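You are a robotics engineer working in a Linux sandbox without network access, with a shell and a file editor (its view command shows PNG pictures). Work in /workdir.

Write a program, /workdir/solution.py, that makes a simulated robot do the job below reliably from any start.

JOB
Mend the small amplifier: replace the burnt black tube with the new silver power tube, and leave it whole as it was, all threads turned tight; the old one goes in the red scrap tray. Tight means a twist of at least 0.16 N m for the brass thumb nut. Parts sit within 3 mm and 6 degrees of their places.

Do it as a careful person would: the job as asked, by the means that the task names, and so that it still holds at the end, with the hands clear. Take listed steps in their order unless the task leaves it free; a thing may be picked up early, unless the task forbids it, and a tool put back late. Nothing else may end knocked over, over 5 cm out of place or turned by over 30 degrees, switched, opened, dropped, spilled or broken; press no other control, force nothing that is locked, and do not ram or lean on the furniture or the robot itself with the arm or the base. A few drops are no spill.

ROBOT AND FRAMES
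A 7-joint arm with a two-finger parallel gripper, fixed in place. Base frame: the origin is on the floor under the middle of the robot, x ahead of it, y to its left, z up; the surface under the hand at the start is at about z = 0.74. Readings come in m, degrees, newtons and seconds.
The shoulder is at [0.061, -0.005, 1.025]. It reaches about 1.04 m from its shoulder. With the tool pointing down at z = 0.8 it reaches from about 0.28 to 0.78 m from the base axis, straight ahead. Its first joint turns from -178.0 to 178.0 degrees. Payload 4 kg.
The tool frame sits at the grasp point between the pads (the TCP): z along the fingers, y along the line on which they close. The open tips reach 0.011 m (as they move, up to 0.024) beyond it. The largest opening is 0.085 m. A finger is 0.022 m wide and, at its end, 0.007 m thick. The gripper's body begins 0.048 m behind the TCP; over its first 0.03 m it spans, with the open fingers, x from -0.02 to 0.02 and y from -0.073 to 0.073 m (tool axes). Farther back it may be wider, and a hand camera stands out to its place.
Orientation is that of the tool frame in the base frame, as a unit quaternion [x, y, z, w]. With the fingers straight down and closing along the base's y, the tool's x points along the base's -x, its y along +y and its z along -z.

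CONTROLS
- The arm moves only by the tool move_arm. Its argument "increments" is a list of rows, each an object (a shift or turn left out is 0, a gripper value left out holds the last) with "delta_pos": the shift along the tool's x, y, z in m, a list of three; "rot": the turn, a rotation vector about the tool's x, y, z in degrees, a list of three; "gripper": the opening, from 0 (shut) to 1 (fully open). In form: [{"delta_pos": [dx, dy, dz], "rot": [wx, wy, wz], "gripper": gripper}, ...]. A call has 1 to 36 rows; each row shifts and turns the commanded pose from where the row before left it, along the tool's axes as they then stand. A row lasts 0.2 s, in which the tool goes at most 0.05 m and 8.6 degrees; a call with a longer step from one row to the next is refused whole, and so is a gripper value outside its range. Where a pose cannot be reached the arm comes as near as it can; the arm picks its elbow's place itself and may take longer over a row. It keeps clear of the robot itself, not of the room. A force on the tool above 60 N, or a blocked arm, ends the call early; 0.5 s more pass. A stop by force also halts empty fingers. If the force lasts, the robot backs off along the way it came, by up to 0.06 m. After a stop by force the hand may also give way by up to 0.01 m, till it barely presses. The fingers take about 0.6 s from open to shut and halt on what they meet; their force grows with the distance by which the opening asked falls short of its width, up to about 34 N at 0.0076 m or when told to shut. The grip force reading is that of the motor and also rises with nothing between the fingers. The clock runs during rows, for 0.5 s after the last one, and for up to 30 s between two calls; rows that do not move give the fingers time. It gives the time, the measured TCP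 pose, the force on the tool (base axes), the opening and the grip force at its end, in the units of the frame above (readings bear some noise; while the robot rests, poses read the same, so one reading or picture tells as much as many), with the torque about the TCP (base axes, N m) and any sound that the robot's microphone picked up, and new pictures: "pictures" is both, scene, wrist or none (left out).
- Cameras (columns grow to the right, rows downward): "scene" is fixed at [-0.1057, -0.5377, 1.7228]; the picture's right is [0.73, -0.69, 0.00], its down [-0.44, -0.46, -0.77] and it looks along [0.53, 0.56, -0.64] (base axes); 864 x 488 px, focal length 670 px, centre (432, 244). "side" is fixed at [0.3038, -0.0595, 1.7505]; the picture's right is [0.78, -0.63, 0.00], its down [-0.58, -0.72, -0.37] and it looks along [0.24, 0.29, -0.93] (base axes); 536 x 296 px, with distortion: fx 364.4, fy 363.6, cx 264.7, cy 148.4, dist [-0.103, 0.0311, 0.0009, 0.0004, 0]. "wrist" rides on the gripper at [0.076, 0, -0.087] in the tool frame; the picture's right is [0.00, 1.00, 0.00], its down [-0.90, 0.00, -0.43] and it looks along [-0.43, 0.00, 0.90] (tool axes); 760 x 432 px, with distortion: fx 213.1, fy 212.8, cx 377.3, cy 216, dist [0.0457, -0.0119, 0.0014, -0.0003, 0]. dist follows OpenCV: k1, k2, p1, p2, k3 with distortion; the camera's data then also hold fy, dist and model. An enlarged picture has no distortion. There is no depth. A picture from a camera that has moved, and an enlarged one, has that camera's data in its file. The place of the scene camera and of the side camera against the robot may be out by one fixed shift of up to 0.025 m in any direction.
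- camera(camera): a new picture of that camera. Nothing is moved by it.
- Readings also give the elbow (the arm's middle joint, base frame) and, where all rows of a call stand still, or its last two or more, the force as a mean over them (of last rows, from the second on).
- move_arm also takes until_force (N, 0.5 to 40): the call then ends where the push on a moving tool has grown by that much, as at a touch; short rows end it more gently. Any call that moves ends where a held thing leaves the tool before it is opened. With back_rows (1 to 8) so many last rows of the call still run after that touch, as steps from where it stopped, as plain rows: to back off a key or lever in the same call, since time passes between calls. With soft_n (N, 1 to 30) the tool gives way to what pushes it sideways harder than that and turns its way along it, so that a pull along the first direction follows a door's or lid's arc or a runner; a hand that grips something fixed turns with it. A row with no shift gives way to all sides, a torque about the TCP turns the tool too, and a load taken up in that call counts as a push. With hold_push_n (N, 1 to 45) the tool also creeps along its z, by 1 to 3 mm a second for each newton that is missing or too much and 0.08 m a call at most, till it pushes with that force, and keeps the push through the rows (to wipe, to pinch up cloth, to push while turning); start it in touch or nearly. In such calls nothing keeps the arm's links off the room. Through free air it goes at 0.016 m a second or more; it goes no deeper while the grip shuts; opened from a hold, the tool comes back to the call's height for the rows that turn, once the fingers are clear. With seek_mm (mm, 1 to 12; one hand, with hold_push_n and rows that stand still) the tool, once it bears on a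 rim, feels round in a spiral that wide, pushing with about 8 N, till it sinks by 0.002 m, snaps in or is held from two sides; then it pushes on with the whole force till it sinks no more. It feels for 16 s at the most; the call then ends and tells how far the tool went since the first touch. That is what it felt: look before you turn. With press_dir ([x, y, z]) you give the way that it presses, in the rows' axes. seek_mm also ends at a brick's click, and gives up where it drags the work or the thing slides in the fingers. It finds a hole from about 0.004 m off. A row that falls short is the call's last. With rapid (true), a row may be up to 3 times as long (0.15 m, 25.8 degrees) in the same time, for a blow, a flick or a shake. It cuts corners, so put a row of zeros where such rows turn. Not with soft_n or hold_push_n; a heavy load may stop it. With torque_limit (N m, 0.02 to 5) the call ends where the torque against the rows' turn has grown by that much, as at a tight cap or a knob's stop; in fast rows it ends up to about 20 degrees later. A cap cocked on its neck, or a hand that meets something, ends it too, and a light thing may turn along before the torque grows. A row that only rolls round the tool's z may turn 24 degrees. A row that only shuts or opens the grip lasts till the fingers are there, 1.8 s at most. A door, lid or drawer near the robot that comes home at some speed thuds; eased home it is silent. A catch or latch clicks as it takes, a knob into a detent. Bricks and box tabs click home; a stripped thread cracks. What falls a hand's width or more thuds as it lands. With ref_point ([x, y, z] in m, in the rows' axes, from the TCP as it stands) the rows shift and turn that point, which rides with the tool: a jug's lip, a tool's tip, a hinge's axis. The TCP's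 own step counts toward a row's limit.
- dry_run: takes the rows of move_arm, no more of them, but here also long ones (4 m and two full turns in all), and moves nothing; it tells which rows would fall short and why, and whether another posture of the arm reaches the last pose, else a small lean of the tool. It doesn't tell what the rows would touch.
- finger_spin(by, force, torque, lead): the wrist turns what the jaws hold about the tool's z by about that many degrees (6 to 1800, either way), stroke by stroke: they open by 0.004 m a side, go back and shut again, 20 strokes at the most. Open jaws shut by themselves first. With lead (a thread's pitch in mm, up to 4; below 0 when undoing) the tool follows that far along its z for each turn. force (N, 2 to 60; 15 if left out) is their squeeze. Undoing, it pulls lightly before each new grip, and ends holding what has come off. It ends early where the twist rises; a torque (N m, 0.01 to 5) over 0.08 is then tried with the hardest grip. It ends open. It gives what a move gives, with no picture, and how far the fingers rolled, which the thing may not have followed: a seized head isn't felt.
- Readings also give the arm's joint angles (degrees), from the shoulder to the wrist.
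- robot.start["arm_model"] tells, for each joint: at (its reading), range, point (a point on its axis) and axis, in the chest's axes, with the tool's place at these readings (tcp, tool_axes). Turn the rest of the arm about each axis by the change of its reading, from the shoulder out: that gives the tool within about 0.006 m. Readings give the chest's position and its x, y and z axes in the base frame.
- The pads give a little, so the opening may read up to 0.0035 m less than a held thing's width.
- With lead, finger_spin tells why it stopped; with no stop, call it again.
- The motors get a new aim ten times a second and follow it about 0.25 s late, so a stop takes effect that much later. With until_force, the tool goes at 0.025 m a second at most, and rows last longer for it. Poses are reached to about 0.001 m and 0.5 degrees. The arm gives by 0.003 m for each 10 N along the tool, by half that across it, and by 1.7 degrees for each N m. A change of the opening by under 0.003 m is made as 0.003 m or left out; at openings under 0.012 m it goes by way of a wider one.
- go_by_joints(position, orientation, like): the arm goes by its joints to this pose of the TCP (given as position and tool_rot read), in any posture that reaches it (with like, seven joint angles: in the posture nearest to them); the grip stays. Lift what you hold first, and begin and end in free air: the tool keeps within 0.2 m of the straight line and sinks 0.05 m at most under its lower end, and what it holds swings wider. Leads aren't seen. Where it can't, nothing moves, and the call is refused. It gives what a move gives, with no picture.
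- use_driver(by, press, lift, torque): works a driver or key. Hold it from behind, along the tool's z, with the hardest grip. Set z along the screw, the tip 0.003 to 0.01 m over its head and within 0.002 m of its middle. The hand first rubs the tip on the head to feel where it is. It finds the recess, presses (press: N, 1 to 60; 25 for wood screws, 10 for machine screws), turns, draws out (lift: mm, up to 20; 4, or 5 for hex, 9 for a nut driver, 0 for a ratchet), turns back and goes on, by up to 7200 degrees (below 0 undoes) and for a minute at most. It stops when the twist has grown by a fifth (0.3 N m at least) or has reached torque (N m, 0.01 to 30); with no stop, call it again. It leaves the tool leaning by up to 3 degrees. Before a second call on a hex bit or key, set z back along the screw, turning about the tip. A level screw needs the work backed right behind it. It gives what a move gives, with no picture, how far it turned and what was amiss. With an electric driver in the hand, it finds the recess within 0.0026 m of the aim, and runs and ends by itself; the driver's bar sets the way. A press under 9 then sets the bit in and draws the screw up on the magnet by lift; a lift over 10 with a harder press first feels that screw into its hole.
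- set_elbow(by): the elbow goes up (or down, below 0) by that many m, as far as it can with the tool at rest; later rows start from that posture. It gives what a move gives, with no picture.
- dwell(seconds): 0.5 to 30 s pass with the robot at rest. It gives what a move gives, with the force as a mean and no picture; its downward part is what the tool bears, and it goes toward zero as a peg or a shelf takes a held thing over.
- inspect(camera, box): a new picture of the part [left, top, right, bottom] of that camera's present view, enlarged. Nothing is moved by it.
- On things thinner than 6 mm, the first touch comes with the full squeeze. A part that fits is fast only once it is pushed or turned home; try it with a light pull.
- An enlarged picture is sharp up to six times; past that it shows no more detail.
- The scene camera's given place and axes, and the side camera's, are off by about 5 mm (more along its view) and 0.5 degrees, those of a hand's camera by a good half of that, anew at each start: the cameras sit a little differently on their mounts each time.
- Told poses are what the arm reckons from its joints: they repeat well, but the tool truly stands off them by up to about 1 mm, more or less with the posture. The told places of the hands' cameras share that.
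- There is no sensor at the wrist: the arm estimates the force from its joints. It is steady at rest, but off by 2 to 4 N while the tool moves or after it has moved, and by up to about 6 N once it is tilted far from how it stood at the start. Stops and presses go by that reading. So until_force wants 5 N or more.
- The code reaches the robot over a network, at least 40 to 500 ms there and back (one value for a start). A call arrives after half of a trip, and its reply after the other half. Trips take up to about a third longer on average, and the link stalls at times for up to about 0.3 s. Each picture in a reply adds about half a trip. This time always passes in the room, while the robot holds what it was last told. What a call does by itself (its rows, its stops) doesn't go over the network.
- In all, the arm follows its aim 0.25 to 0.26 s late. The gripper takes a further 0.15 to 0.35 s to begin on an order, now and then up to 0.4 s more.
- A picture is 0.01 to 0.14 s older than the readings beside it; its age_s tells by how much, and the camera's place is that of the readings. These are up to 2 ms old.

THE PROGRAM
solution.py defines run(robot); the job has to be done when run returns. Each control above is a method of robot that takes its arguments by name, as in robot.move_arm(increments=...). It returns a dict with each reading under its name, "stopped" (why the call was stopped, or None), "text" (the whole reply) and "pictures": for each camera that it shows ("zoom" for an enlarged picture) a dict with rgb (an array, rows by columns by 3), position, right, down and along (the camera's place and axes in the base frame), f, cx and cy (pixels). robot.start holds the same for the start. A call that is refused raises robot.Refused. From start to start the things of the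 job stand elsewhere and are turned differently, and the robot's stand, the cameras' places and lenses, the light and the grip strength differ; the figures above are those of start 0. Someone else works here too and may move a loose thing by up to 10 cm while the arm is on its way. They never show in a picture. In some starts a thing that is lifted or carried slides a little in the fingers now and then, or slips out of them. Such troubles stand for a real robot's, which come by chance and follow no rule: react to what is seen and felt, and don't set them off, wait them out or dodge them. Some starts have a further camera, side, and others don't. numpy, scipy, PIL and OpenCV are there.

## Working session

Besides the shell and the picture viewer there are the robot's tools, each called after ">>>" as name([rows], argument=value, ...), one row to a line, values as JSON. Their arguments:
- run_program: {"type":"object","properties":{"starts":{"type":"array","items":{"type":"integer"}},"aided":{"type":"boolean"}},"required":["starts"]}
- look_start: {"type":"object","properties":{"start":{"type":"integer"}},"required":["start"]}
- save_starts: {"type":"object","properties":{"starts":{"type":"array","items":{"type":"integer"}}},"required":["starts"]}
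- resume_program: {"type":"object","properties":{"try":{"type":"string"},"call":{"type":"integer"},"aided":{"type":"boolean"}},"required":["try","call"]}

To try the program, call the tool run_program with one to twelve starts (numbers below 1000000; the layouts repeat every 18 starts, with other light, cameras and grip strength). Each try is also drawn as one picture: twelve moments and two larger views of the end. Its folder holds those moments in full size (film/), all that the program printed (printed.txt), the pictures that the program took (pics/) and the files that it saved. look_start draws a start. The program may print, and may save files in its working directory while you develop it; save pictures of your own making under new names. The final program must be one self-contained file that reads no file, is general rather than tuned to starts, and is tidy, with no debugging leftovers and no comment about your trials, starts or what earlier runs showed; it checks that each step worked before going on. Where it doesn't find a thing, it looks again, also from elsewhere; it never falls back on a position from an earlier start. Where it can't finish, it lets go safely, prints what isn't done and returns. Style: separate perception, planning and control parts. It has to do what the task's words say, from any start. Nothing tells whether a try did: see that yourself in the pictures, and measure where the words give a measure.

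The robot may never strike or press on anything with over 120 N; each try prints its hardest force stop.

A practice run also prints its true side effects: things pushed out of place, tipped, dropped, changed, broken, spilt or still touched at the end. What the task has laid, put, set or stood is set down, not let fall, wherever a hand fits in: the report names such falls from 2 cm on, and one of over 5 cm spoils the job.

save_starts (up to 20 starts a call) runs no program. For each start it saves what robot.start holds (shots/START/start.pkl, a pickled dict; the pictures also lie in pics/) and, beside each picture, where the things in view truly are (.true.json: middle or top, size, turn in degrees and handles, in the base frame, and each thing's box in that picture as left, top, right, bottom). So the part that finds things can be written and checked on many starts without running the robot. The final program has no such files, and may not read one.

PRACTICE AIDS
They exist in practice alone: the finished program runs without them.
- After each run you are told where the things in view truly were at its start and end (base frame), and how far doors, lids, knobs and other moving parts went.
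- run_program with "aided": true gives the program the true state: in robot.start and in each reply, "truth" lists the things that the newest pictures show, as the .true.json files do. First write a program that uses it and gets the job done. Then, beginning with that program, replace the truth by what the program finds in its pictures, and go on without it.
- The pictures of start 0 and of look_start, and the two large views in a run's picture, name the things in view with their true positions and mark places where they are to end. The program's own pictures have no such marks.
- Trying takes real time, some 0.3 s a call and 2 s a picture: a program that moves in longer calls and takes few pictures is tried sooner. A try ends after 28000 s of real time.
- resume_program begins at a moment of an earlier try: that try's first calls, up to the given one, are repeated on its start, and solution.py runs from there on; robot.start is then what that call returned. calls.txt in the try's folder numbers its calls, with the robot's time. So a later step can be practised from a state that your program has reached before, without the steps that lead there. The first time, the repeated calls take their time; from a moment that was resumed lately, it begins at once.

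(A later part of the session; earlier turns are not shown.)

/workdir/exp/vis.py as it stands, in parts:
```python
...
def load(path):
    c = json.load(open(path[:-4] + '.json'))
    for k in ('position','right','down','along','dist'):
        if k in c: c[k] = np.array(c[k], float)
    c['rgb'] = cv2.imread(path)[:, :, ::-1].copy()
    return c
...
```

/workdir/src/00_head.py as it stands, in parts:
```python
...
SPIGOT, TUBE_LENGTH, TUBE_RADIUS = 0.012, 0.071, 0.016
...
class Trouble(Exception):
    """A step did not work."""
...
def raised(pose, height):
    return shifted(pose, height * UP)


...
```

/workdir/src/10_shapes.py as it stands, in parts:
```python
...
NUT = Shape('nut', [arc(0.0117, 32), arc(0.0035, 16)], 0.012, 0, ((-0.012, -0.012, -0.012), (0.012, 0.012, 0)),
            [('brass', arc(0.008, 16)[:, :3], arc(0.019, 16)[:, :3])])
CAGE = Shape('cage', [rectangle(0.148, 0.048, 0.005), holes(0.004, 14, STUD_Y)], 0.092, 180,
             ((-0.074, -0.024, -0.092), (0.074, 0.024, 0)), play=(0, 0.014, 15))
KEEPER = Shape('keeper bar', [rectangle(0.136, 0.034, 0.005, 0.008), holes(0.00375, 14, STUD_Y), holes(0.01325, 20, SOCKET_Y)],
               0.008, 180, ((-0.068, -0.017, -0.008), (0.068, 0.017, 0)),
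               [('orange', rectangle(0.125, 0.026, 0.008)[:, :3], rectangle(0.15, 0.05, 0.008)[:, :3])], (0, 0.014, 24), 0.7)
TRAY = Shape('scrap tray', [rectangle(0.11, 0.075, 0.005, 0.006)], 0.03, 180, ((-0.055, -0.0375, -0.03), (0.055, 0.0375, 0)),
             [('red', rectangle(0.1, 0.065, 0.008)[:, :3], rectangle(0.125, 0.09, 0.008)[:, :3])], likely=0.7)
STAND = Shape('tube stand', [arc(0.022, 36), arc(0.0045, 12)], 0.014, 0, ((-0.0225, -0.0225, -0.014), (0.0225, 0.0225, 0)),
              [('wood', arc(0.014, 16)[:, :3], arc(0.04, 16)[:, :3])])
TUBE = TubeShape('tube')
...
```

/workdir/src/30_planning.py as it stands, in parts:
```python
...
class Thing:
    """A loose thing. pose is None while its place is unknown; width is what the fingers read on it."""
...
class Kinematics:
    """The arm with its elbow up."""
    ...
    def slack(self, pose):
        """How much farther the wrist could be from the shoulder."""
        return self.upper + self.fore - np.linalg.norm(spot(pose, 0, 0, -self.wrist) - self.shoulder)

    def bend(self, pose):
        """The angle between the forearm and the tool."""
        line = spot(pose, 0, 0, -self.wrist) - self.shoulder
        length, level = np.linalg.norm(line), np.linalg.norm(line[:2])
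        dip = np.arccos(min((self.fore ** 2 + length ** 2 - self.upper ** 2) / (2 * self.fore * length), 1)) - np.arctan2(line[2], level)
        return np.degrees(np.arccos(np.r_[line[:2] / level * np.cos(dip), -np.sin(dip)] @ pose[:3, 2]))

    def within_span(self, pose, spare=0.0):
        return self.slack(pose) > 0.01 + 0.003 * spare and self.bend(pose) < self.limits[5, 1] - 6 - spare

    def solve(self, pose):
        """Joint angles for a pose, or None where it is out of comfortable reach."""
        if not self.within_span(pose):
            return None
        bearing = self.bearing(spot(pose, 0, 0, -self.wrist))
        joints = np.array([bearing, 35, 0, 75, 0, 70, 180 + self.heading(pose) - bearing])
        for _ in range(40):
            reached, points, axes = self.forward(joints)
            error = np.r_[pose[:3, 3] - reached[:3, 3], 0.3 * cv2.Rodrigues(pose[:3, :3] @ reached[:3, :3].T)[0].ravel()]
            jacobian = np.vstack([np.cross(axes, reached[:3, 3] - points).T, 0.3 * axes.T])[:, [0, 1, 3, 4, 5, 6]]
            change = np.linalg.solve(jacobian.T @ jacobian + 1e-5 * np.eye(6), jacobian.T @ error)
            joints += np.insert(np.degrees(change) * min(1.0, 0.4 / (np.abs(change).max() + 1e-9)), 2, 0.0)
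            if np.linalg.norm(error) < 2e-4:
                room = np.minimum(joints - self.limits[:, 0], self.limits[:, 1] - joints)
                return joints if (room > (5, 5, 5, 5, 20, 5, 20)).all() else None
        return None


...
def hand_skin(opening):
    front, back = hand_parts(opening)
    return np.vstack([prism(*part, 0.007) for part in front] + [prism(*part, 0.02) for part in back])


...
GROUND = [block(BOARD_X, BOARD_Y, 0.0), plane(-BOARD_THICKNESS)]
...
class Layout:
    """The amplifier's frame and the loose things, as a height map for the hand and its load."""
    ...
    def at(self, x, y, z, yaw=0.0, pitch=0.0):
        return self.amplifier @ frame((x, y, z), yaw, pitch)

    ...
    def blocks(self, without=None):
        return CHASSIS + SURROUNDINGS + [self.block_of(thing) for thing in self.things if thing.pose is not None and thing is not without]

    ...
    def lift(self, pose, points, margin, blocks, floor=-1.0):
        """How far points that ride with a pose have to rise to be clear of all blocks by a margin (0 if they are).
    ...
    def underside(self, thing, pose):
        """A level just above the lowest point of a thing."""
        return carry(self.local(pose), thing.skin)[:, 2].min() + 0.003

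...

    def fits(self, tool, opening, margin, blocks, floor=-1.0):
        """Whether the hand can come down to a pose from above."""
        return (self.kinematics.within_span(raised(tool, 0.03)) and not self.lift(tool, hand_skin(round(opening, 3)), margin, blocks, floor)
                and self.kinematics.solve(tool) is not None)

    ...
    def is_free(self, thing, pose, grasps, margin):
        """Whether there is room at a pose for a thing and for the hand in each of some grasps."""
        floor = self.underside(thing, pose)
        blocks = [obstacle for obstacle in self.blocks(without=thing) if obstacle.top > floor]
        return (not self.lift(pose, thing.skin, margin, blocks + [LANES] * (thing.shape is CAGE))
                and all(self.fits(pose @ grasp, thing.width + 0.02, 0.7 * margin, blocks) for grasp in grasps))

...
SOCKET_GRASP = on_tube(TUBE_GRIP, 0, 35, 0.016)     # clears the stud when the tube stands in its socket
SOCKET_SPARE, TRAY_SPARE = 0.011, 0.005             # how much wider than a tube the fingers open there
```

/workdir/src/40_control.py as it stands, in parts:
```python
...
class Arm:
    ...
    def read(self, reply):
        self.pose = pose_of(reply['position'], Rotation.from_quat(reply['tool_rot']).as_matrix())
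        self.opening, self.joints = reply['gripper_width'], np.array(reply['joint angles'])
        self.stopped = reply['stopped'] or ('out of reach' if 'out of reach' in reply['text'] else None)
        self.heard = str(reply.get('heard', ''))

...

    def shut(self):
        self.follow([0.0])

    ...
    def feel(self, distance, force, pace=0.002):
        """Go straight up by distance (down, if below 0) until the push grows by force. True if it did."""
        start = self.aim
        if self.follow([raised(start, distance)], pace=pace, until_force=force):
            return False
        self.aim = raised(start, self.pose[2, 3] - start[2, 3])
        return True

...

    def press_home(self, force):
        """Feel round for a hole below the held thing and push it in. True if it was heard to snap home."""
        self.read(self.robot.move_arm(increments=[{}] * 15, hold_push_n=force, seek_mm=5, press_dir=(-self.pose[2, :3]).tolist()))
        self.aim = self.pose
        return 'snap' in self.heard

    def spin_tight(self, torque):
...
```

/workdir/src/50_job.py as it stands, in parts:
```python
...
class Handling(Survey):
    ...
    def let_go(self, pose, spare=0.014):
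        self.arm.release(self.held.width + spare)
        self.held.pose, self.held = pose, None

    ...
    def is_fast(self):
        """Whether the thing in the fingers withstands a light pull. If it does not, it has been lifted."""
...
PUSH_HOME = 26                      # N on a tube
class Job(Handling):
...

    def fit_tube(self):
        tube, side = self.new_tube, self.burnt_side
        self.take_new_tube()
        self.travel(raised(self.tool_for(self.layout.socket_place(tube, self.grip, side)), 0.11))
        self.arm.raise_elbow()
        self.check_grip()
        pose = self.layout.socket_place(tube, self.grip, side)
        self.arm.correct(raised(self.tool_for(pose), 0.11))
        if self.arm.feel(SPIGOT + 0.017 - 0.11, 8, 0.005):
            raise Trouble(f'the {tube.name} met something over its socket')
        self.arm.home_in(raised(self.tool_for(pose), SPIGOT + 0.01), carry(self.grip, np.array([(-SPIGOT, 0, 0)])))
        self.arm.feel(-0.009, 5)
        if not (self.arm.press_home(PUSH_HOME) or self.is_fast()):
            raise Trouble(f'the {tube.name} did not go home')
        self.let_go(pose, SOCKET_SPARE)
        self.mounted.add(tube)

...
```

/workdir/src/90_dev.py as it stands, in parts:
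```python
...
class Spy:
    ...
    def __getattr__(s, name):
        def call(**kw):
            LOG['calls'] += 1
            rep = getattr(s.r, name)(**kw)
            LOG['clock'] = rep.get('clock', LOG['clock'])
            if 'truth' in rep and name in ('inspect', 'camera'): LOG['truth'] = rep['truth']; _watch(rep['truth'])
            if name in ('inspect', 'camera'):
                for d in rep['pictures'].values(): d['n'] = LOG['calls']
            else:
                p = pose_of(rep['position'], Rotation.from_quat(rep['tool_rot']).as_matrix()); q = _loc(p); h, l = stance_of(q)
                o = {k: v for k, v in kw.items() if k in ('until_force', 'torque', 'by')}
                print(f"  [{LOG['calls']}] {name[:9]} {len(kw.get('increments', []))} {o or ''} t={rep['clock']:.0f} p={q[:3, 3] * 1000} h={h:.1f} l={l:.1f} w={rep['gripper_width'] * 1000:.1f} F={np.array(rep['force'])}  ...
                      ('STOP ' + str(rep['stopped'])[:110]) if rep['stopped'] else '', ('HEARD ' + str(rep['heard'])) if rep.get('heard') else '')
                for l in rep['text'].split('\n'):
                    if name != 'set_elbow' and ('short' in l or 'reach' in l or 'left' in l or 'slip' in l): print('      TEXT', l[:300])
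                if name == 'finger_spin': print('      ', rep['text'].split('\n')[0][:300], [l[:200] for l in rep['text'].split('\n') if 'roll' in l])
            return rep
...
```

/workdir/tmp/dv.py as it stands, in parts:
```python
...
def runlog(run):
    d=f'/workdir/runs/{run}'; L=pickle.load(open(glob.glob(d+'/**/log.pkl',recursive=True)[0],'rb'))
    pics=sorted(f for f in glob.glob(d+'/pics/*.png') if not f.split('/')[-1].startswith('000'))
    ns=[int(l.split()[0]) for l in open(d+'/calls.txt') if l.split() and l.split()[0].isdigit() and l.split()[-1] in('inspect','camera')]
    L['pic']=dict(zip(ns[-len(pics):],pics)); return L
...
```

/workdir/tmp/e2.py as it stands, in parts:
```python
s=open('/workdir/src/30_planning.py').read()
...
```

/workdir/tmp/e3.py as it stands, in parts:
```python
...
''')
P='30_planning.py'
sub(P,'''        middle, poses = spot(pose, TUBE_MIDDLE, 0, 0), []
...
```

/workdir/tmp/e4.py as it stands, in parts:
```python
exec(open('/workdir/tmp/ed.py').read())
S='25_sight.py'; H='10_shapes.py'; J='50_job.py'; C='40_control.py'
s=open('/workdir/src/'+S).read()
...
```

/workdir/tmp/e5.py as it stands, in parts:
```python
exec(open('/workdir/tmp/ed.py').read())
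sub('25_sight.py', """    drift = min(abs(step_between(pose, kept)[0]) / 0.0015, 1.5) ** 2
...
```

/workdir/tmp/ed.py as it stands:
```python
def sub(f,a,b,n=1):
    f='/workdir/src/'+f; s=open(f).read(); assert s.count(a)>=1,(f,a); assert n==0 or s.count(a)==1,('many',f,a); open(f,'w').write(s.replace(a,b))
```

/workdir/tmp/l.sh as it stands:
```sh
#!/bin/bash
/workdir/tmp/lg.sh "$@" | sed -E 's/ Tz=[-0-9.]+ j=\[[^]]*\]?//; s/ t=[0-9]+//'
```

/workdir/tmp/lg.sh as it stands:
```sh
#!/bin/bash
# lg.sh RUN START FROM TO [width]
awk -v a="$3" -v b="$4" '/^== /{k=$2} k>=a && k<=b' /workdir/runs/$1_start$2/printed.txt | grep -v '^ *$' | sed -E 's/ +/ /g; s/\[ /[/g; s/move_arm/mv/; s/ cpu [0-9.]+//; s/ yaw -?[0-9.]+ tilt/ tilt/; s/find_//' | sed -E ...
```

```bash
cd /workdir; for r in runs/016_* runs/015_*; do echo "$r"; grep -A1 -B1 -E "move_arm 15  t" $r/printed.txt | grep -B1 -A1 -E "15  t.*l=-5" | sed -E 's/ +/ /g; s/Tz=[-0-9.]+ j=\[[^]]*\]//; s/t=([0-9]+)/t\1/' | cut -c1-230; done; grep -E "^ *(230|231|232) " runs/016_start11/calls.txt; sed -n 76,125p src/90_dev.py
```

```text
runs/016_start10
 [236] move_arm 5 {'until_force': 5} t533 p=[ -0.3 -46.4 123.3] h=89.9 l=-55.1 w=28.0 F=[ 0.3 1.1 -1.1]  
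 [237] move_arm 15 t549 p=[ 0.3 -39.5 106.1] h=90.7 l=-56.4 w=28.0 F=[-0.9 3.4 -0.1]  STOP stopped in row 15: it sank and bears again, or is held from two sides; the commanded pose is now the measured HEARD snap
 [238] move_arm 1 t551 p=[ 1.1 -39.8 106.1] h=90.7 l=-56.4 w=41.2 F=[ 0.5 2. -1.4]  
runs/016_start11
 [230] move_arm 5 {'until_force': 5} t491 p=[ -0.8 -38.7 123.3] h=90.0 l=-55.2 w=29.2 F=[ 1.6 -0.3 3.4]  
 [231] move_arm 15 t509 p=[ 0.2 -39.8 107.8] h=91.8 l=-56.4 w=29.2 F=[ 3.3 -2.6 6.3]  
 [232] move_arm 8 {'until_force': 7} t511 p=[ -0.1 -40.2 111.1] h=91.8 l=-56.1 w=29.2 F=[ 3.8 -2.3 -1.3]  
--
 [259] move_arm 5 {'until_force': 5} t560 p=[ -0.5 -39.4 123.6] h=89.9 l=-54.3 w=28.9 F=[2.3 2. 1.6]  
 [260] move_arm 15 t579 p=[ 1.2 -40. 108.6] h=91.7 l=-55.1 w=28.9 F=[2.5 0. 7.5]  
 [261] move_arm 8 {'until_force': 7} t581 p=[ 1.1 -39.8 110.4] h=91.6 l=-54.8 w=28.9 F=[ 3.9 0.1 -2.3]  
--
 [287] move_arm 5 {'until_force': 5} t628 p=[ -0.6 -39.3 122. ] h=89.7 l=-54.8 w=29.2 F=[ 1.9 -0.2 2.5]  
 [288] move_arm 15 t646 p=[ 0.4 -40.2 108.1] h=91.2 l=-55.9 w=29.2 F=[1.1 2.5 8.1]  
 [289] move_arm 8 {'until_force': 7} t648 p=[ 0.1 -40.4 111. ] h=91.2 l=-55.9 w=29.2 F=[ 2.9 1.8 -0.9]  
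--
 [321] move_arm 5 {'until_force': 5} t701 p=[ -0.1 -39.6 121.2] h=90.1 l=-55.0 w=28.9 F=[2.3 0.3 2.2]  
 [322] move_arm 15 t719 p=[ -0.3 -40.2 108. ] h=90.0 l=-55.6 w=28.9 F=[0.2 2.3 9.6]  
 [323] move_arm 8 {'until_force': 7} t721 p=[ -0.9 -40.5 110.8] h=90.0 l=-55.6 w=28.9 F=[ 1.4 1.2 -0.1]  
runs/016_start12
 [216] move_arm 5 {'until_force': 5} t437 p=[ 0.3 -38.9 120.6] h=89.7 l=-55.3 w=28.0 F=[-1.2 -0.2 2.5]  
 [217] move_arm 15 t454 p=[ -0.8 -39.6 108.6] h=92.4 l=-56.3 w=28.0 F=[7.2 8.7 9.4]  
 [218] move_arm 8 {'until_force': 7} t456 p=[ -0.5 -39.4 108.9] h=92.5 l=-56.3 w=28.0 F=[-0.2 -0.1 1. ]  STOP stopped in row 2: the force on the tool changed by as much as was asked; the commanded pose now lies on the ro 
runs/016_start13
 [231] move_arm 5 {'until_force': 5} t482 p=[ -3.2 -38.5 122.9] h=75.0 l=-54.9 w=29.2 F=[-0.5 2.5 0.6]  
 [232] move_arm 15 t492 p=[ -1.4 -37.5 107.8] h=76.4 l=-55.5 w=29.2 F=[-0.2 3.7 -0.4]  STOP stopped in row 15: it sank and bears again, or is held from two sides; the commanded pose is now the measured HEARD snap
 [233] move_arm 1 t493 p=[ -0.8 -38.1 107.5] h=76.5 l=-55.2 w=40.7 F=[-0.7 2.6 -1.4]  
runs/016_start14
runs/016_start26
runs/016_start28
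 [235] move_arm 5 {'until_force': 5} t519 p=[ -0.1 -38.8 122.7] h=90.3 l=-55.4 w=28.4 F=[ 1.2 0.5 -0.1]  
 [236] move_arm 15 t537 p=[ 0.5 -40.7 109. ] h=91.9 l=-56.3 w=28.4 F=[1.4 6.3 9.2]  
 [237] move_arm 8 {'until_force': 7} t539 p=[ 0.6 -40.2 109.4] h=91.8 l=-55.9 w=28.4 F=[ 2.4 1.2 -0.1]  STOP stopped in row 7: the force on the tool changed by as much as was asked; the commanded pose now lies on the ro 
runs/016_start29
 [231] move_arm 5 {'until_force': 5} t543 p=[ -0.2 -38.8 122.7] h=89.6 l=-54.9 w=28.8 F=[2.6 0.1 0.1]  
 [232] move_arm 15 t562 p=[ -1.2 -40.3 107.3] h=92.4 l=-56.2 w=28.4 F=[17.7 0.2 4.1]  
 [233] move_arm 8 {'until_force': 7} t564 p=[ -1.1 -40. 107.7] h=92.3 l=-56.2 w=28.4 F=[ 2. 0.3 -1.4]  STOP stopped in row 6: the force on the tool changed by as much as was asked; the commanded pose now lies on the ro 
runs/016_start30
 [211] move_arm 5 {'until_force': 5} t444 p=[ -0.9 -45.2 121.5] h=90.0 l=-54.8 w=28.1 F=[1.3 3.4 4.9]  
 [212] move_arm 15 t449 p=[ 0.3 -42.4 106. ] h=90.1 l=-55.7 w=28.1 F=[0.9 4.5 6.5]  STOP stopped in row 15: it sank and bears again, or is held from two sides; the commanded pose is now the measured HEARD snap
 [213] move_arm 1 t450 p=[ 1.1 -43.1 106. ] h=90.1 l=-55.7 w=41.2 F=[1.5 2.4 5.6]  
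runs/016_start31
 [236] move_arm 5 {'until_force': 5} t538 p=[ -3.3 -38.7 122.3] h=74.7 l=-55.3 w=29.3 F=[ 0. -0.2 -1.6]  
 [237] move_arm 15 t556 p=[ -2.3 -39.7 107.8] h=78.9 l=-56.1 w=29.3 F=[1.3 1.5 6.7]  
 [238] move_arm 8 {'until_force': 7} t558 p=[ -2.3 -39.6 108.4] h=78.7 l=-56.0 w=29.3 F=[ 2.4 1. -1.5]  
--
 [282] move_arm 5 {'until_force': 5} t635 p=[ -4. -39.1 122.7] h=75.3 l=-54.9 w=28.1 F=[ 1.2 -1.4 -0.9]  
 [283] move_arm 15 t653 p=[ -3.1 -39.7 105. ] h=78.3 l=-55.7 w=28.1 F=[-0.1 -0.6 7.9]  
 [284] move_arm 8 {'until_force': 7} t656 p=[ -3.3 -39.5 107.6] h=77.9 l=-55.4 w=28.1 F=[ 1.5 -3. -1.1]  
runs/016_start32
 [230] move_arm 5 {'until_force': 5} t563 p=[ -1.1 -39.3 123.2] h=85.0 l=-55.2 w=28.1 F=[ 0.7 -2.1 1.4]  
 [231] move_arm 15 t573 p=[ -2.8 -39. 108.3] h=86.3 l=-57.8 w=28.5 F=[ 1.7 -1.6 1.2]  STOP stopped in row 15: it sank and bears again, or is held from two sides; the commanded pose is now the measured HEARD snap
 [232] move_arm 1 t574 p=[ -3. -39.1 108. ] h=86.3 l=-57.9 w=41.3 F=[-0.4 -1. -1. ]  
runs/016_start8
 [234] move_arm 5 {'until_force': 5} t501 p=[ -0.2 -39.5 121.9] h=90.0 l=-54.9 w=29.3 F=[ 0.6 -1.5 0.7]  
 [235] move_arm 15 t506 p=[ 0.3 -37.4 108.9] h=90.5 l=-55.6 w=29.3 F=[-1.1 0.3 0.8]  STOP stopped in row 15: it sank and bears again, or is held from two sides; the commanded pose is now the measured HEARD snap
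 [236] move_arm 1 t507 p=[ 0.8 -38.1 109. ] h=90.5 l=-55.6 w=40.8 F=[-0.9 -0.8 0.2]  
runs/015_start1
runs/015_start2
runs/015_start26
runs/015_start3
230 490.8 s move_arm
231 509.1 s move_arm
232 511.4 s move_arm
    globals()[name] = g
for _n in ('find_near', 'find_around', 'find_in_fingers'): _wrap(_n)
_cal = calibrate
def calibrate(s, a):
    m, A, miss = _cal(s, a); print('    calib', len(s), step_between(np.eye(4), m) * [1e3, 1e3, 1e3, 10, 10, 10], A[:3, 3] * 1000, round(yaw_of(A), 2), 'miss', round(miss * 1000, 2)); return m, A, miss
_gb = dome_brightness
def dome_brightness(p, t):
    b = _gb(p, t); print('    brightness', b); return b

_cs = covered_share
def covered_share(p, t):
    b = _cs(p, t); print(f'    <{p.n}> covered', round(b, 2)); return b

def _state(j):
    T = j.layout.things
    return dict(mount=j.camera.mount, amp=j.layout.amplifier, things=[(t.name, t.pose) for t in T], mounted=[T.index(t) for t in j.mounted], aim=j.arm.aim,
                plain={k: v for k, v in vars(j).items() if k in ('burnt_side', 'grip')}, held=T.index(j.held) if j.held else None)
def _restore(j, s):
    T = j.layout.things; j.camera.mount, j.layout.amplifier = s['mount'], s['amp']; vars(j).update(s['plain']); j.arm.aim = s['aim']
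    for t, (n, p) in zip(T, s['things']): t.name, t.pose = n, p
    j.mounted = {T[i] for i in s['mounted']}; j.held = None if s['held'] is None else T[s['held']]

def run(robot):
    spy = Spy(robot); first = 0; st = DEV['state'] and pickle.loads(zlib.decompress(base64.b64decode(DEV['state'])))
    if st:
        spy.start = dict(st['start']); spy.start.update(robot.dwell(seconds=0.5)); spy.start['pictures'] = {'wrist': robot.camera(camera='wrist')['pictures']['wrist']}
        LOG['calls'] = st['calls'] + 2; first = st['index']
    job = LOG['job'] = Job(spy); states = []; summary = []
    if st: _restore(job, st)
    keep = {k: spy.start[k] for k in ('arm_model', 'chest position', 'chest axes')}
    try:
        for index, (title, step) in list(enumerate(job.steps()))[first:]:
            if index > DEV['stop_after']: break
            print(f"== {index} {title} (after call {LOG['calls']})"); LOG['step'] = index
            states.append(dict(_state(job), index=index, calls=LOG['calls'], start=keep))
            def counted(step=step):
                try: step()
                except Trouble as t: summary.append(f"{index}:{str(t)[:70]}"); raise
            if not job.attempt(title, counted): summary.append('GAVE UP'); break
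        else: summary.append('FINISHED')
        states.append(dict(_state(job), index=index, calls=LOG['calls'], start=keep))
    except Exception:
        traceback.print_exc(file=__import__('sys').stdout); summary.append('CRASH')
    finally:
        pickle.dump(dict(events=LOG['events'], states=states), open('log.pkl', 'wb'))
    print('\n' * 40 + ' ' * 3000); print('SUMMARY', summary, LOG.get('notes', ''), 't', LOG['clock'], 'calls', LOG['calls'], 'burnt', job.burnt_side)
```

```bash
cd /workdir; python3 - <<'EOF'
import glob,pickle,re
for r in sorted(glob.glob('runs/01[1-6]_*')):
    try: L=pickle.load(open(r+'/log.pkl','rb'))
    except Exception as e: continue
    txt=open(r+'/printed.txt').read()
    ev=[e for e in L['events'] if e.get('step') in (10,11) and e['truth']]
    zs=set()
    for e in ev:
        for t in e['truth']:
            if 'silver' in t['name'] and 'centre' in t: zs.add((t['centre'][2],t.get('tilt')))
    print(r,'snap' if 'snap' in txt else '-',sorted(zs))
EOF
for r in runs/015_start1 runs/015_start2 runs/015_start3 runs/015_start26; do awk '/^== 9/{k=1} /^== 10/{k=0} k' $r/printed.txt | tail -5 | sed -E 's/ +/ /g; s/Tz=[-0-9.]+ j=\[[^]]*\]//' | cut -c1-220; done
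```

```text
runs/011_start1 - []
runs/011_start2 - []
runs/011_start26 - []
runs/011_start28 - []
runs/011_start29 - []
runs/011_start3 - []
runs/011_start30 - []
runs/011_start31 - []
runs/011_start32 - []
runs/011_start4 snap [(0.84, 0)]
runs/011_start5 - []
runs/011_start7 snap [(0.84, 0)]
runs/012_start1 - []
runs/013_start1 - []
runs/013_start26 - []
runs/013_start29 - []
runs/013_start30 - []
runs/013_start4 - []
runs/014_start5 snap []
runs/015_start1 - [(0.84, 0), (0.842, 0)]
runs/015_start2 - [(0.84, 0), (0.842, 0)]
runs/015_start26 snap [(0.84, 0)]
runs/015_start3 - [(0.84, 0), (0.842, 0)]
runs/016_start10 snap [(0.84, 0)]
runs/016_start11 - []
runs/016_start12 - [(0.84, 0), (0.842, 0)]
runs/016_start13 snap [(0.84, 0)]
runs/016_start14 - []
runs/016_start26 - []
runs/016_start28 - [(0.84, 0), (0.842, 0)]
runs/016_start29 - [(0.84, 0), (0.842, 0)]
runs/016_start30 snap [(0.84, 0)]
runs/016_start31 - []
runs/016_start32 snap [(0.84, 0)]
runs/016_start8 snap [(0.84, 0)]
 [243] move_arm 5 {'until_force': 5} t=552 p=[ -3.8 -38.8 123.4] h=80.0 l=-54.6 w=28.8 F=[3.8 0.4 1.1]  
 [244] move_arm 3 t=570 p=[ -3.8 -39.2 108.9] h=79.6 l=-55.3 w=28.8 F=[9.6 8.2 8. ]  
 [245] move_arm 8 {'until_force': 7} t=571 p=[ -3.4 -39.2 109.1] h=79.6 l=-55.4 w=28.8 F=[4.4 3.1 0.9]  STOP stopped in row 5: the force on the tool changed by as much as was asked; the commanded pose now lies on the ro 
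 [246] move_arm 1 t=572 p=[ -3.5 -39.1 109.1] h=79.6 l=-55.2 w=28.8 F=[4.3 3.1 0.5]  
 [247] move_arm 1 t=573 p=[ -3.7 -39.3 108.8] h=79.6 l=-55.2 w=40.3 F=[ 3.3 2.2 -0.1]  
 [219] move_arm 5 {'until_force': 5} t=488 p=[ 0.8 -39.1 123.7] h=90.0 l=-54.7 w=28.2 F=[2.5 1.6 0.8]  
 [220] move_arm 3 t=506 p=[ -0.1 -41.7 108.9] h=93.7 l=-56.9 w=28.5 F=[ 4.3 13.1 7.9]  
 [221] move_arm 8 {'until_force': 7} t=507 p=[ 0.3 -41.3 109.2] h=94.3 l=-57.0 w=28.5 F=[2.5 3.4 2. ]  STOP stopped in row 3: the force on the tool changed by as much as was asked; the commanded pose now lies on the ro 
 [222] move_arm 1 t=508 p=[ 0.2 -41.4 109.2] h=94.1 l=-57.0 w=28.5 F=[2.7 3.7 1.9]  
 [223] move_arm 1 t=509 p=[ 0.3 -42.4 108.2] h=94.1 l=-57.0 w=41.3 F=[2.6 2. 2.7]  
 [246] move_arm 5 {'until_force': 5} t=544 p=[ -0.5 -41.2 122.1] h=89.9 l=-55.1 w=28.0 F=[ 0.7 1.3 -2.1]  
 [247] move_arm 3 t=563 p=[ -0.7 -42.2 107.8] h=93.4 l=-55.9 w=28.0 F=[-3. 9. 8.2]  
 [248] move_arm 8 {'until_force': 7} t=564 p=[ -0.5 -41.9 108.1] h=93.7 l=-55.9 w=28.0 F=[0.8 1.1 0.5]  STOP stopped in row 3: the force on the tool changed by as much as was asked; the commanded pose now lies on the ro 
 [249] move_arm 1 t=564 p=[ -0.5 -41.9 108.1] h=93.5 l=-56.0 w=28.0 F=[0.7 1.1 0.3]  
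 [250] move_arm 1 t=566 p=[ -0.7 -42.2 107.9] h=93.6 l=-55.9 w=41.2 F=[-0.4 -0.5 -0.4]  
 [212] move_arm 1 t=459 p=[ 0.2 -38.6 134.7] h=89.8 l=-55.1 w=29.2 F=[-0.5 -2.7 -1. ]  
 [213] move_arm 1 t=460 p=[ -0.1 -38.6 133.8] h=90.1 l=-54.7 w=29.2 F=[-0.9 -3.9 0.4]  
 [214] move_arm 5 {'until_force': 5} t=462 p=[ 0.3 -38.6 124.5] h=90.1 l=-54.7 w=29.2 F=[-1.5 -1.7 0.4]  
 [215] move_arm 3 t=466 p=[ -0.1 -36.6 108.9] h=90.6 l=-55.5 w=28.8 F=[-2.7 -1.9 0.7]  STOP stopped in row 3: it sank and bears again, or is held from two sides; the commanded pose is now the measured o HEARD snap
 [216] move_arm 1 t=467 p=[ 0.8 -37. 108.7] h=90.7 l=-55.6 w=40.4 F=[-0.8 -1.6 1.6]  
```

```bash
cd /workdir; bash tmp/l.sh 016 14 9 10 200 | grep -E "^ <|^fit|STOP|!!" | cut -c1-170 | head -40;  python3 tmp/map.py 016_start14:9
```

```text
 <197> near tube s=1.21 [-139.9 -201.6 16.1] yaw 124.8 el -1.5 moved [-2.1 1.2 0. -0. 0. 0.6] TRUE d=[1.4 -2.5 0.4] tilt 92
 <197> near tube s=1.21 [-140. -201.6 16.1] yaw 124.8 el -1.5 moved [0. 0. -0. 0. 0. -0.] TRUE d=[1.4 -2.4 0.3] tilt 92
 <204> in_fingers tube s=1.10 [-139.8 -201.5 26.4] yaw 124.4 el -1.5 moved [0.4 -0. 0. -0. 0. -0.3] TRUE d=[1.7 -2.2 0.6] tilt 91
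 <206> in_fingers tube s=1.07 [-111.1 -110. 35.8] yaw 134.5 el -0.0 moved [0. 0.3 0. -0. -0. -0.4] TRUE d=[1.8 -2.5 -0.2] tilt 90
 [209] mv 9 {5.5} p=[-131.6 -88.5 27.7] h=135.8 l=0.2 w=28.1 F=[0.3 0.5 1.8] STOP8
 <213> near tube s=1.28 [-110. -108.6 16. ] yaw 135.9 el 0.0 moved [1. -1. 0. 0. 0. 0.9] TRUE d=[1.7 -0.9 1. ] tilt 92
 <213> near tube s=1.28 [-109.7 -108.8 16.1] yaw 136.0 el -1.5 moved [-0.4 -0. 0. 0. 0. 0. ] TRUE d=[1.9 -1.1 0.3] tilt 92
fit the silver tube: the silver tube cannot be taken so that it goes in
 <217> near tube s=1.27 [-109.3 -109.8 16.1] yaw 136.0 el -1.5 moved [-1. 0.4 0. -0. -0. -0. ] TRUE d=[2.4 -2.1 0.4] tilt 92
 <217> near tube s=1.26 [-109.4 -109.7 16.1] yaw 136.0 el -1.5 moved [0.1 0. 0. -0. 0. -0. ] TRUE d=[2.3 -2. 0.3] tilt 92
 <224> in_fingers tube s=1.10 [-109.6 -109.7 26.5] yaw 135.7 el -1.5 moved [0.1 -0.3 0. 0. -0. -0.3] TRUE d=[2.2 -1.9 0.7] tilt 92
 <226> in_fingers tube s=0.98 [-110.1 -110.4 34.7] yaw 134.3 el 0.2 moved [0. 0.7 0. -0. 0. -0.6] TRUE d=[2.2 -2.1 -0.1] tilt 90
 [229] mv 9 {5.5} p=[-132.5 -87.5 27.4] h=135.8 l=0.3 w=28.1 F=[-0.9 -0.3 0.4] STOP9
 <233> near tube s=1.26 [-109.1 -108.5 16. ] yaw 135.7 el 0.0 moved [0.4 -1.7 0. 0. 0. 0.7] TRUE d=[2.7 -0.7 1. ] tilt 92
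 <233> near tube s=1.29 [-108.9 -108.8 16.1] yaw 135.6 el -1.5 moved [-0.4 0. 0. 0. 0. -0. ] TRUE d=[2.9 -0.9 0.3] tilt 92
fit the silver tube: the silver tube cannot be taken so that it goes in
 <236> near tube s=1.19 [-109.4 -109.6 16.1] yaw 135.5 el -1.5 moved [-0.2 0.9 0. -0. 0. -0.2] TRUE d=[2.5 -1.7 0.3] tilt 92
 <236> near tube s=1.19 [-109.4 -109.5 16.1] yaw 135.5 el -1.5 moved [0. 0. 0. 0. 0. -0.] TRUE d=[2.5 -1.7 0.3] tilt 92
 <243> in_fingers tube s=1.12 [-109.6 -109.8 26.4] yaw 135.7 el -1.5 moved [0.2 0.2 0. 0. 0. 0.2] TRUE d=[2.2 -2. 0.6] tilt 92
 <245> in_fingers tube s=1.08 [-110.4 -109.6 35.7] yaw 135.1 el 0.0 moved [0.3 -0.3 0. -0. 0. 0. ] TRUE d=[1.6 -1.6 -0.2] tilt 90
 [248] mv 9 {5.5} p=[-131.4 -87.8 27.7] h=134.7 l=0.1 w=28.1 F=[0.3 -0.2 1.2] STOP9
 <252> near tube s=1.30 [-110.5 -108.2 16. ] yaw 134.9 el 0.0 moved [1.6 -0.9 0. 0. 0. -0.1] TRUE d=[0.9 -0.8 1. ] tilt 92
 <252> near tube s=1.28 [-110.3 -108.5 16.1] yaw 134.8 el -1.5 moved [-0.3 0. 0. 0. 0. -0. ] TRUE d=[1.1 -1.1 0.3] tilt 92
fit the silver tube: the silver tube cannot be taken so that it goes in
 <256> near tube s=1.20 [-109.2 -109.9 16.1] yaw 134.8 el -1.5 moved [-1.8 0.3 -0. 0. 0. -0. ] TRUE d=[2.2 -2.5 0.4] tilt 92
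 <256> near tube s=1.20 [-109.2 -109.9 16.1] yaw 134.8 el -1.5 moved [0. 0. 0. -0. 0. -0.] TRUE d=[2.2 -2.5 0.3] tilt 92
 <263> in_fingers tube s=1.14 [-109.7 -109.3 26.3] yaw 134.5 el -1.5 moved [0.1 0.2 0. 0. -0. -0.3] TRUE d=[1.8 -1.8 -0.5] tilt 92
 <265> in_fingers tube s=0.99 [-109.4 -110.3 35.5] yaw 134.9 el 0.3 moved [-0.1 -0.1 0. -0. 0. -0.1] TRUE d=[2.6 -2.2 0.7] tilt 90
 [268] mv 9 {5.5} p=[-132.6 -87.5 27. ] h=135.3 l=0.4 w=28.1 F=[0.6 0.2 0.6] STOP8
 <272> near tube s=1.29 [-111.5 -107.9 16. ] yaw 135.4 el 0.0 moved [2.6 -0.5 0. 0. 0. 0.4] TRUE d=[1.1 -0.7 1. ] tilt 92
 <272> near tube s=1.28 [-111.3 -108.1 16.1] yaw 135.4 el -1.5 moved [-0.3 0. 0. 0. -0. -0. ] TRUE d=[1.3 -0.9 0.3] tilt 92
fit the silver tube: the silver tube cannot be taken so that it goes in
```

```bash
cd /workdir; bash tmp/l.sh 016 31 7 7 200 | cut -c1-190 | head -50; bash tmp/l.sh 016 31 9 9 200 | grep -E "^ <|^fit|STOP|!!" | cut -c1-120 | awk 'NR>8' | head -30
```

```text
== 7 take off the keeper bar (after call 160)
 [161] mv 16 p=[-0.7 31.8 181.2] h=-90.2 l=-0.1 w=49.1 F=[-0.1 -1.8 1.1] 
 <162> near keeper bar s=1.15 [0.8 -0.3 136. ] yaw -90.1 el 0.0 moved [0.3 0.8 0. 0. 0. -0.1] TRUE d=[1.1 -0.4 -0. ] tilt 0
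 [163] mv 1 p=[1.2 31.2 175.5] h=-90.2 l=-0.1 w=49.1 F=[0. -1. 1.5] 
 [164] mv 1 p=[1.3 31.3 173. ] h=-90.2 l=-0.1 w=49.1 F=[0.2 -1.2 1.2] 
 [165] mv 7 {9} p=[0.8 31.8 140.4] h=-90.2 l=-0.1 w=49.1 F=[-0.1 -1. 0.3] 
 [166] mv 1 p=[0.9 31.8 140.8] h=-90.2 l=-0.1 w=49.1 F=[-0.2 -0.9 0.3] 
 [167] mv 1 p=[0.5 32.1 141.9] h=-90.2 l=0.2 w=33.1 F=[-1.7 1.4 1.3] 
 [168] mv 8 {18} p=[0.6 31.4 169.8] h=-90.2 l=0.2 w=33.1 F=[0.6 -1.4 -0.5] 
 <169> in_fingers keeper bar s=1.29 [1.7 -0.1 164.9] yaw -90.1 el -0.2 moved [-0.7 1.2 0. -0. 0. 0. ] TRUE d=[1.3 0.6 0.9] tilt 1
 [170] mv 14 p=[-24.1 136.5 83. ] h=-99.8 l=-0.1 w=33.1 F=[0.3 -1.3 0.8] 
 <171> in_fingers keeper bar s=1.30 [-28.7 105.2 78.2] yaw -99.7 el 0.0 moved [0.1 -0.4 0. 0. 0. 0.1] TRUE d=[1.4 0.5 1.2] tilt 1
 [172] mv 1 p=[-22.8 136. 79.5] h=-99.8 l=-0.1 w=33.1 F=[-0.1 -0.6 -0.2] 
 [173] mv 2 {8} p=[-22.9 135.8 71.5] h=-100.4 l=-0.1 w=33.1 F=[0.7 -1.3 0.7] 
 [174] mv 9 {5.5} p=[-22.6 136.2 54.3] h=-100.3 l=-0.1 w=33.1 F=[0.5 -1.3 0.7] 
take off the keeper bar: the keeper bar did not come to rest in its place
 [175] dwell 0 p=[-22.7 136.2 54.3] h=-100.3 l=-0.1 w=33.1 F=[0.4 -1.2 -0.1] 
 [176] mv 10 p=[-23.3 136.5 82.6] h=-99.8 l=-0.1 w=33.1 F=[0.4 -2. 0.1] 
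 !!SLIDE tube keeper bar [0.9 1.1 -12.4] now [-31.4 0.6 -2.4] tilt 11 yaw -145.0
 <177> in_fingers keeper bar s=0.97 [-27.9 105.4 88.5] yaw -99.8 el 12.5 moved [-0.2 -0. 10.7 0. -12.5 -0. ] TRUE d=[-0. -0.9 -0.4] tilt 11
 [178] mv 2 p=[-23.1 137. 76.3] h=-100.0 l=12.7 w=33.1 F=[-1.2 -1.1 -0.2] 
 [179] mv 2 {8} p=[-23.5 136.4 69.1] h=-100.1 l=12.6 w=33.1 F=[0.8 -0.5 -0.6] 
 [180] mv 9 {5.5} p=[-23.6 136. 59.9] h=-100.2 l=12.1 w=33.1 F=[0.1 -0.9 1.7] STOP8
 [181] mv 1 p=[-23.6 136. 59.7] h=-100.3 l=12.5 w=47.6 F=[0.1 -0.3 0.8] 
 <221> near tube s=1.26 [-110.6 -107.8 16.1] yaw -134.7 el -1.5 moved [-0.4 0. 0. -0. 0. -0. ] TRUE d=[1.7 0. -0.7] tilt
 <228> in_fingers tube s=1.22 [-110. -108. 26.3] yaw -134.8 el -1.5 moved [1.2 0.7 0. -0. 0. 0. ] TRUE d=[1.5 0.5 0.5] t
 <230> in_fingers tube s=0.79 [0.1 -26.4 174. ] yaw 175.4 el 88.9 moved [0.2 -1.7 0. -0. -0. 0.7] TRUE d=[0.5 -0.3 -1.5]
fit the silver tube: the silver tube did not go home
 <241> in_fingers tube s=1.07 [-109.9 -113.1 37.7] yaw 134.6 el 0.0 moved [-1.1 0.7 0. 0. -0. -0.3] TRUE d=[1.8 -0.8 -1.
 [244] mv 9 {5.5} p=[-142.4 -78. 27.5] h=134.7 l=34.9 w=28.9 F=[0.6 -0.7 0. ] STOP9
 <247> near tube s=1.23 [-109.9 -108. 16. ] yaw 135.0 el 0.0 moved [1.3 -1.4 0. 0. 0. 0. ] TRUE d=[1.6 -0.2 -0. ] tilt 9
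 <247> near tube s=1.21 [-109.7 -108.3 16.1] yaw 134.8 el -1.5 moved [-0.3 0. 0. -0. 0. -0.3] TRUE d=[1.9 -0.3 -0.7] til
fit the silver tube: the silver tube cannot be taken so that it goes in
 <250> near tube s=1.20 [-109.4 -108.6 16.1] yaw 135.1 el -1.5 moved [-0.4 -0.1 0. 0. 0. 0.3] TRUE d=[2.1 -0.7 -0.7] til
 <250> near tube s=1.20 [-109.4 -108.5 16.1] yaw 135.1 el -1.5 moved [0. -0. -0. -0. 0. 0.] TRUE d=[2.1 -0.7 -0.7] tilt 
 <257> in_fingers tube s=1.18 [-108.6 -107.6 26. ] yaw 135.9 el -1.6 moved [-0.1 -0.5 -0. -0. -0. 0.5] TRUE d=[1.9 -0.8 
 <259> in_fingers tube s=1.04 [-108.7 -110.6 35.9] yaw -136.2 el 0.4 moved [-0.6 1.3 0. -0. 0. -0.9] TRUE d=[2.3 1.3 0.1
 [262] mv 9 {5.5} p=[-132.9 -132.9 27.8] h=-134.4 l=0.2 w=28.9 F=[-0.8 -0.3 -0.1] STOP8
 <265> near tube s=1.29 [-118.9 -104.2 16. ] yaw -133.3 el 0.0 moved [2.2 -10.4 0. 0. 0. 1.7] TRUE d=[1. 0.3 1. ] tilt 9
 <265> near tube s=1.27 [-118.6 -103.9 16.1] yaw -133.5 el -1.5 moved [-0.4 0. 0. -0. 0. -0.2] TRUE d=[1.2 0.6 0.3] tilt
 <267> near tube s=1.27 [-118.5 -103.8 16.1] yaw -133.3 el -1.5 moved [-0.2 -0. -0. -0. 0. 0.1] TRUE d=[1.3 0.7 0.3] til
 <267> near tube s=1.27 [-118.5 -103.8 16.1] yaw -133.3 el -1.5 moved [-0. 0. 0. -0. -0. -0.] TRUE d=[1.3 0.7 0.3] tilt 
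 <274> in_fingers tube s=1.25 [-117.9 -104.5 25.8] yaw -133.6 el -1.4 moved [-0.1 0.9 0. -0. 0. -0.2] TRUE d=[1.2 0.8 0.
 <276> in_fingers tube s=0.77 [1.1 -25.1 175.1] yaw 155.7 el 89.4 moved [0.3 -1.7 0. -0. 0. 0.5] TRUE d=[1.1 0.4 -1.4] t
fit the silver tube: the silver tube did not go home
 !!SLIDE silver power tube [-2.2 0. -1.6] now [1.9 0.2 17. ] tilt 90 yaw -1.0
 <287> in_fingers tube s=1.13 [-112.8 -108.6 35.3] yaw 134.6 el 0.1 moved [2.5 0.3 0. -0. -0. -0.4] TRUE d=[1.7 -0.6 -0.
 [290] mv 9 {5.5} p=[-140.7 -80.9 28.8] h=135.4 l=35.4 w=28.1 F=[0. -0.7 1.2] STOP8
 <294> near tube s=1.25 [-110.4 -109.3 16. ] yaw 135.8 el 0.0 moved [0.8 -0.2 0. 0. 0. 0.8] TRUE d=[1.5 -0.9 1. ] tilt 9
 <294> near tube s=1.21 [-110.2 -109.5 16.1] yaw 135.8 el -1.5 moved [-0.3 -0. 0. -0. 0. 0. ] TRUE d=[1.8 -1.2 0.3] tilt
fit the silver tube: the silver tube cannot be taken so that it goes in
```

```bash
cd /workdir; cat tmp/map.py | head -30; python3 - <<'EOF'
exec(open('/workdir/tmp/dv.py').read())
def job_at(run,step):
    L=runlog(run); s=[s for s in L['states'] if s['index']==step][0]
    lay=Layout(Kinematics(s['start'])); lay.amplifier=s['amp']
    shapes=[NUT,NUT,TUBE,TUBE,CAGE,KEEPER,TUBE,TRAY,STAND]; W=[.0235,.0235,.0295,.0295,.048,.0335,.0295,None,None]
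    for (n,p),sh,w in zip(s['things'],shapes,W):
        t=Thing(n,sh,w); t.pose=p; lay.things.append(t)
    return L,lay
L,lay=job_at('016_start14',9)
t=lay.things[6]; e=[e for e in L['events'] if e['n']==213][-1]
for p in (lay.at(-.11,-.11,.016,135),e['pose']):
    t.pose=p; tool=p@SOCKET_GRASP; k=lay.kinematics
    print('span',k.within_span(raised(tool,.03)),k.slack(tool),k.bend(tool),k.bend(raised(tool,.03)),k.limits[5],k.solve(tool))
    for op,m in ((.0455,.004),(.0405,.002),(.0365,.001)):
        print([round(lay.lift(tool,hand_skin(round(op,3)),m,[b],lay.underside(t,p))*1000,1) for b in GROUND+lay.blocks(without=t)])
EOF
```

```text
# map.py run:step ... -> top maps
exec(open('/workdir/tmp/dv.py').read())
def job_from(run,index):
    L=runlog(run); st=[s for s in L['states'] if s['index']==index][0]
    lay=Layout(Kinematics(st['start'])); lay.amplifier=st['amp']
    shapes=[NUT,NUT,TUBE,TUBE,CAGE,KEEPER,TUBE,TRAY,STAND]; widths=[.0235,.0235,.0295,.0295,.048,.0335,.0295,None,None]
    for (n,p),s,w in zip(st['things'],shapes,widths):
        t=Thing(n,s,w); t.pose=p; lay.things.append(t)
    return lay,st,L
def topmap(lay,label='',extra=()):
    im=np.full((420,720,3),255,np.uint8)
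    def px(p): return np.rint(np.c_[360-p[:,1]*1000, 190-p[:,0]*1000]).astype(np.int32)
    cv2.polylines(im,[px(np.array(oblong(BOARD_X,BOARD_Y)))],True,(255,0,0))
    for m,a,h,r,top in lay.blocks():
        if top>0.11 and m[0]>0.2: continue
        if r: cv2.circle(im,tuple(px(m[None])[0].tolist()),int(r*1000),(0,0,0))
        else: cv2.polylines(im,[px(m+(np.array(oblong((-1,1),(-1,1)))*h)@a.T)],True,(0,0,0))
    for t in lay.things:
        if t.pose is not None and t.shape is TUBE:
            cv2.circle(im,tuple(px(lay.local(t.pose)[None,:3,3])[0].tolist()),4,(0,0,255),-1)
    for pts,col in extra:
        for p in px(pts): cv2.circle(im,tuple(p.tolist()),1,col,-1)
    b=np.linalg.inv(lay.amplifier)[:2,3]; cv2.putText(im,label+f' robot {np.rint(b*1000)}',(5,15),0,0.5,(0,0,0))
    return im
if __name__=='__main__' and len(sys.argv)>1:
    ims=[]
    for a in sys.argv[1:]:
        run,i=a.split(':'); lay,st,L=job_from(run,int(i)); ims.append(topmap(lay,a))
    sheet(ims,3,520)
span True 0.3596572148402923 27.102318008469595 26.124996228691835 [-117.  117.] [ -40.65   43.17    0.    120.62  106.52   27.05 -152.2 ]
[0.0, 0.0, 0.0, 0.0, 0.0, 0.0, 0.0, 0.0, 0.0, 0.0, 0.0, 0.0, 0.0, 0.0, 0.0, 0.0, 0.0, 0.0, 0.0, 0.0, 0.0, 0.0, 0.0, 0.0, 0.0, 0.0, 0.0, 0.0, 0.0, 0.0, 0.0, 0.0, 0.0]
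[0.0, 0.0, 0.0, 0.0, 0.0, 0.0, 0.0, 0.0, 0.0, 0.0, 0.0, 0.0, 0.0, 0.0, 0.0, 0.0, 0.0, 0.0, 0.0, 0.0, 0.0, 0.0, 0.0, 0.0, 0.0, 0.0, 0.0, 0.0, 0.0, 0.0, 0.0, 0.0, 0.0]
[0.0, 0.0, 0.0, 0.0, 0.0, 0.0, 0.0, 0.0, 0.0, 0.0, 0.0, 0.0, 0.0, 0.0, 0.0, 0.0, 0.0, 0.0, 0.0, 0.0, 0.0, 0.0, 0.0, 0.0, 0.0, 0.0, 0.0, 0.0, 0.0, 0.0, 0.0, 0.0, 0.0]
span True 0.36674447372571745 28.999514038488034 27.55608119730571 [-117.  117.] None
[0.0, 0.0, 0.0, 0.0, 0.0, 0.0, 0.0, 0.0, 0.0, 0.0, 0.0, 0.0, 0.0, 0.0, 0.0, 0.0, 0.0, 0.0, 0.0, 0.0, 0.0, 0.0, 0.0, 0.0, 0.0, 0.0, 0.0, 0.0, 0.0, 0.0, 0.0, 0.0, 0.0]
[0.0, 0.0, 0.0, 0.0, 0.0, 0.0, 0.0, 0.0, 0.0, 0.0, 0.0, 0.0, 0.0, 0.0, 0.0, 0.0, 0.0, 0.0, 0.0, 0.0, 0.0, 0.0, 0.0, 0.0, 0.0, 0.0, 0.0, 0.0, 0.0, 0.0, 0.0, 0.0, 0.0]
[0.0, 0.0, 0.0, 0.0, 0.0, 0.0, 0.0, 0.0, 0.0, 0.0, 0.0, 0.0, 0.0, 0.0, 0.0, 0.0, 0.0, 0.0, 0.0, 0.0, 0.0, 0.0, 0.0, 0.0, 0.0, 0.0, 0.0, 0.0, 0.0, 0.0, 0.0, 0.0, 0.0]
```

```bash
cd /workdir; cat > tmp/e6.py <<'EOF'
exec(open('/workdir/tmp/ed.py').read())
P='30_planning.py'
sub(P,'''    def solve(self, pose):
        """Joint angles for a pose, or None where it is out of comfortable reach."""
''','''    def solve(self, pose, spare=0.0):
        """Joint angles for a pose, or None where it is out of comfortable reach; spare is more room for the wrist's joints."""
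''')
sub(P,"(room > (5, 5, 5, 5, 20, 5, 20)).all()","(room > (5, 5, 5, 5, 20 + spare, 5, 20 + spare)).all()")
sub(P,"def fits(self, tool, opening, margin, blocks, floor=-1.0):","def fits(self, tool, opening, margin, blocks, floor=-1.0, spare=0.0):")
sub(P,"and self.kinematics.solve(tool) is not None)","and self.kinematics.solve(tool, spare) is not None)")
sub(P,"thing.width + 0.02, 0.7 * margin, blocks) for grasp in grasps))","thing.width + 0.02, 0.7 * margin, blocks, spare=2000 * margin) for grasp in grasps))")
C='40_control.py'
sub(C,'''    def press_home(self, force):
        """Feel round for a hole below the held thing and push it in. True if it was heard to snap home."""
        self.read(self.robot.move_arm(increments=[{}] * 15, hold_push_n=force, seek_mm=5, press_dir=(-self.pose[2, :3]).tolist()))
        self.aim = self.pose
        return 'snap' in self.heard
''','''    def seek(self, force):
        """Feel round for a hole below the held thing, which bears on its rim, and push it in."""
        self.read(self.robot.move_arm(increments=[{}] * 3, hold_push_n=force, seek_mm=5, press_dir=(-self.pose[2, :3]).tolist()))
        self.aim = self.pose
''')
J='50_job.py'
sub(J,'''        self.arm.feel(-0.009, 5)
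        if not (self.arm.press_home(PUSH_HOME) or self.is_fast()):
            raise Trouble(f'the {tube.name} did not go home')
        self.let_go(pose, SOCKET_SPARE)
''','''        self.push_home(tube, pose)
        self.let_go(pose, SOCKET_SPARE)
''')
sub(J,'''    def fit_tube(self):
''','''    def push_home(self, tube, pose):
        """Sink the held tube into the socket below it, feeling for the hole if need be, until it snaps in."""
        def on_rim():
            return (self.arm.pose @ self.grip)[2, 3] > pose[2, 3] + 0.6 * SPIGOT

        self.arm.feel(-SPIGOT - 0.013, 6)
        if on_rim():
            self.arm.seek(PUSH_HOME)
        if on_rim():
            raise Trouble(f'the {tube.name} did not find its socket')
        if 'snap' not in self.arm.heard:
            self.arm.feel(-0.016, PUSH_HOME, 0.001)
        snapped = 'snap' in self.arm.heard
        self.arm.ease()
        if not (snapped or self.is_fast()):
            raise Trouble(f'the {tube.name} did not go home')

    def fit_tube(self):
''')
sub(C,'''    def shut(self):
''','''    def ease(self):
        """Stop pushing."""
        self.aim = self.aim

    def shut(self):
''')
EOF
python3 tmp/e6.py; cat build.py; python3 build.py dev stop_after=9 resume=016_start11:9
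```

```text
import sys,glob,pickle,zlib,base64
src=''.join(open(f).read() for f in sorted(glob.glob('/workdir/src/[0-7]*.py')))
if len(sys.argv)>1:
    dev=open('/workdir/src/90_dev.py').read(); cfg=''
    for a in sys.argv[2:]:
        k,v=a.split('=',1)
        if k=='resume':
            run,i=v.split(':'); st=[s for s in pickle.load(open(glob.glob(f'/workdir/runs/{run}/**/log.pkl',recursive=True)[0],'rb'))['states'] if s['index']==int(i)][0]
            cfg+=f"DEV['state']={base64.b64encode(zlib.compress(pickle.dumps(st)))!r}\n"; print('resume call',st['calls'])
        elif k=='extra': dev+=open(v).read()
        else: cfg+=f"DEV['{k}']={v}\n"
    src+=dev.replace('#CONFIG',cfg)
compile(src,'solution.py','exec'); open('/workdir/solution.py','w').write(src); print(len(src.split('\n')),'lines')
resume call 193
1777 lines
```

```bash
cd /workdir; python3 - <<'EOF'
exec(open('/workdir/tmp/ed.py').read())
sub('90_dev.py',"                if name == 'finger_spin':","                if kw.get('until_force', 0) == PUSH_HOME or 'hold_push_n' in kw: print('      FULL', rep['text'].split('\\n')[0][:700])\n                if name == 'finger_spin':")
EOF
python3 build.py dev stop_after=9 resume=016_start11:9
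```

```text
resume call 193
1778 lines
```

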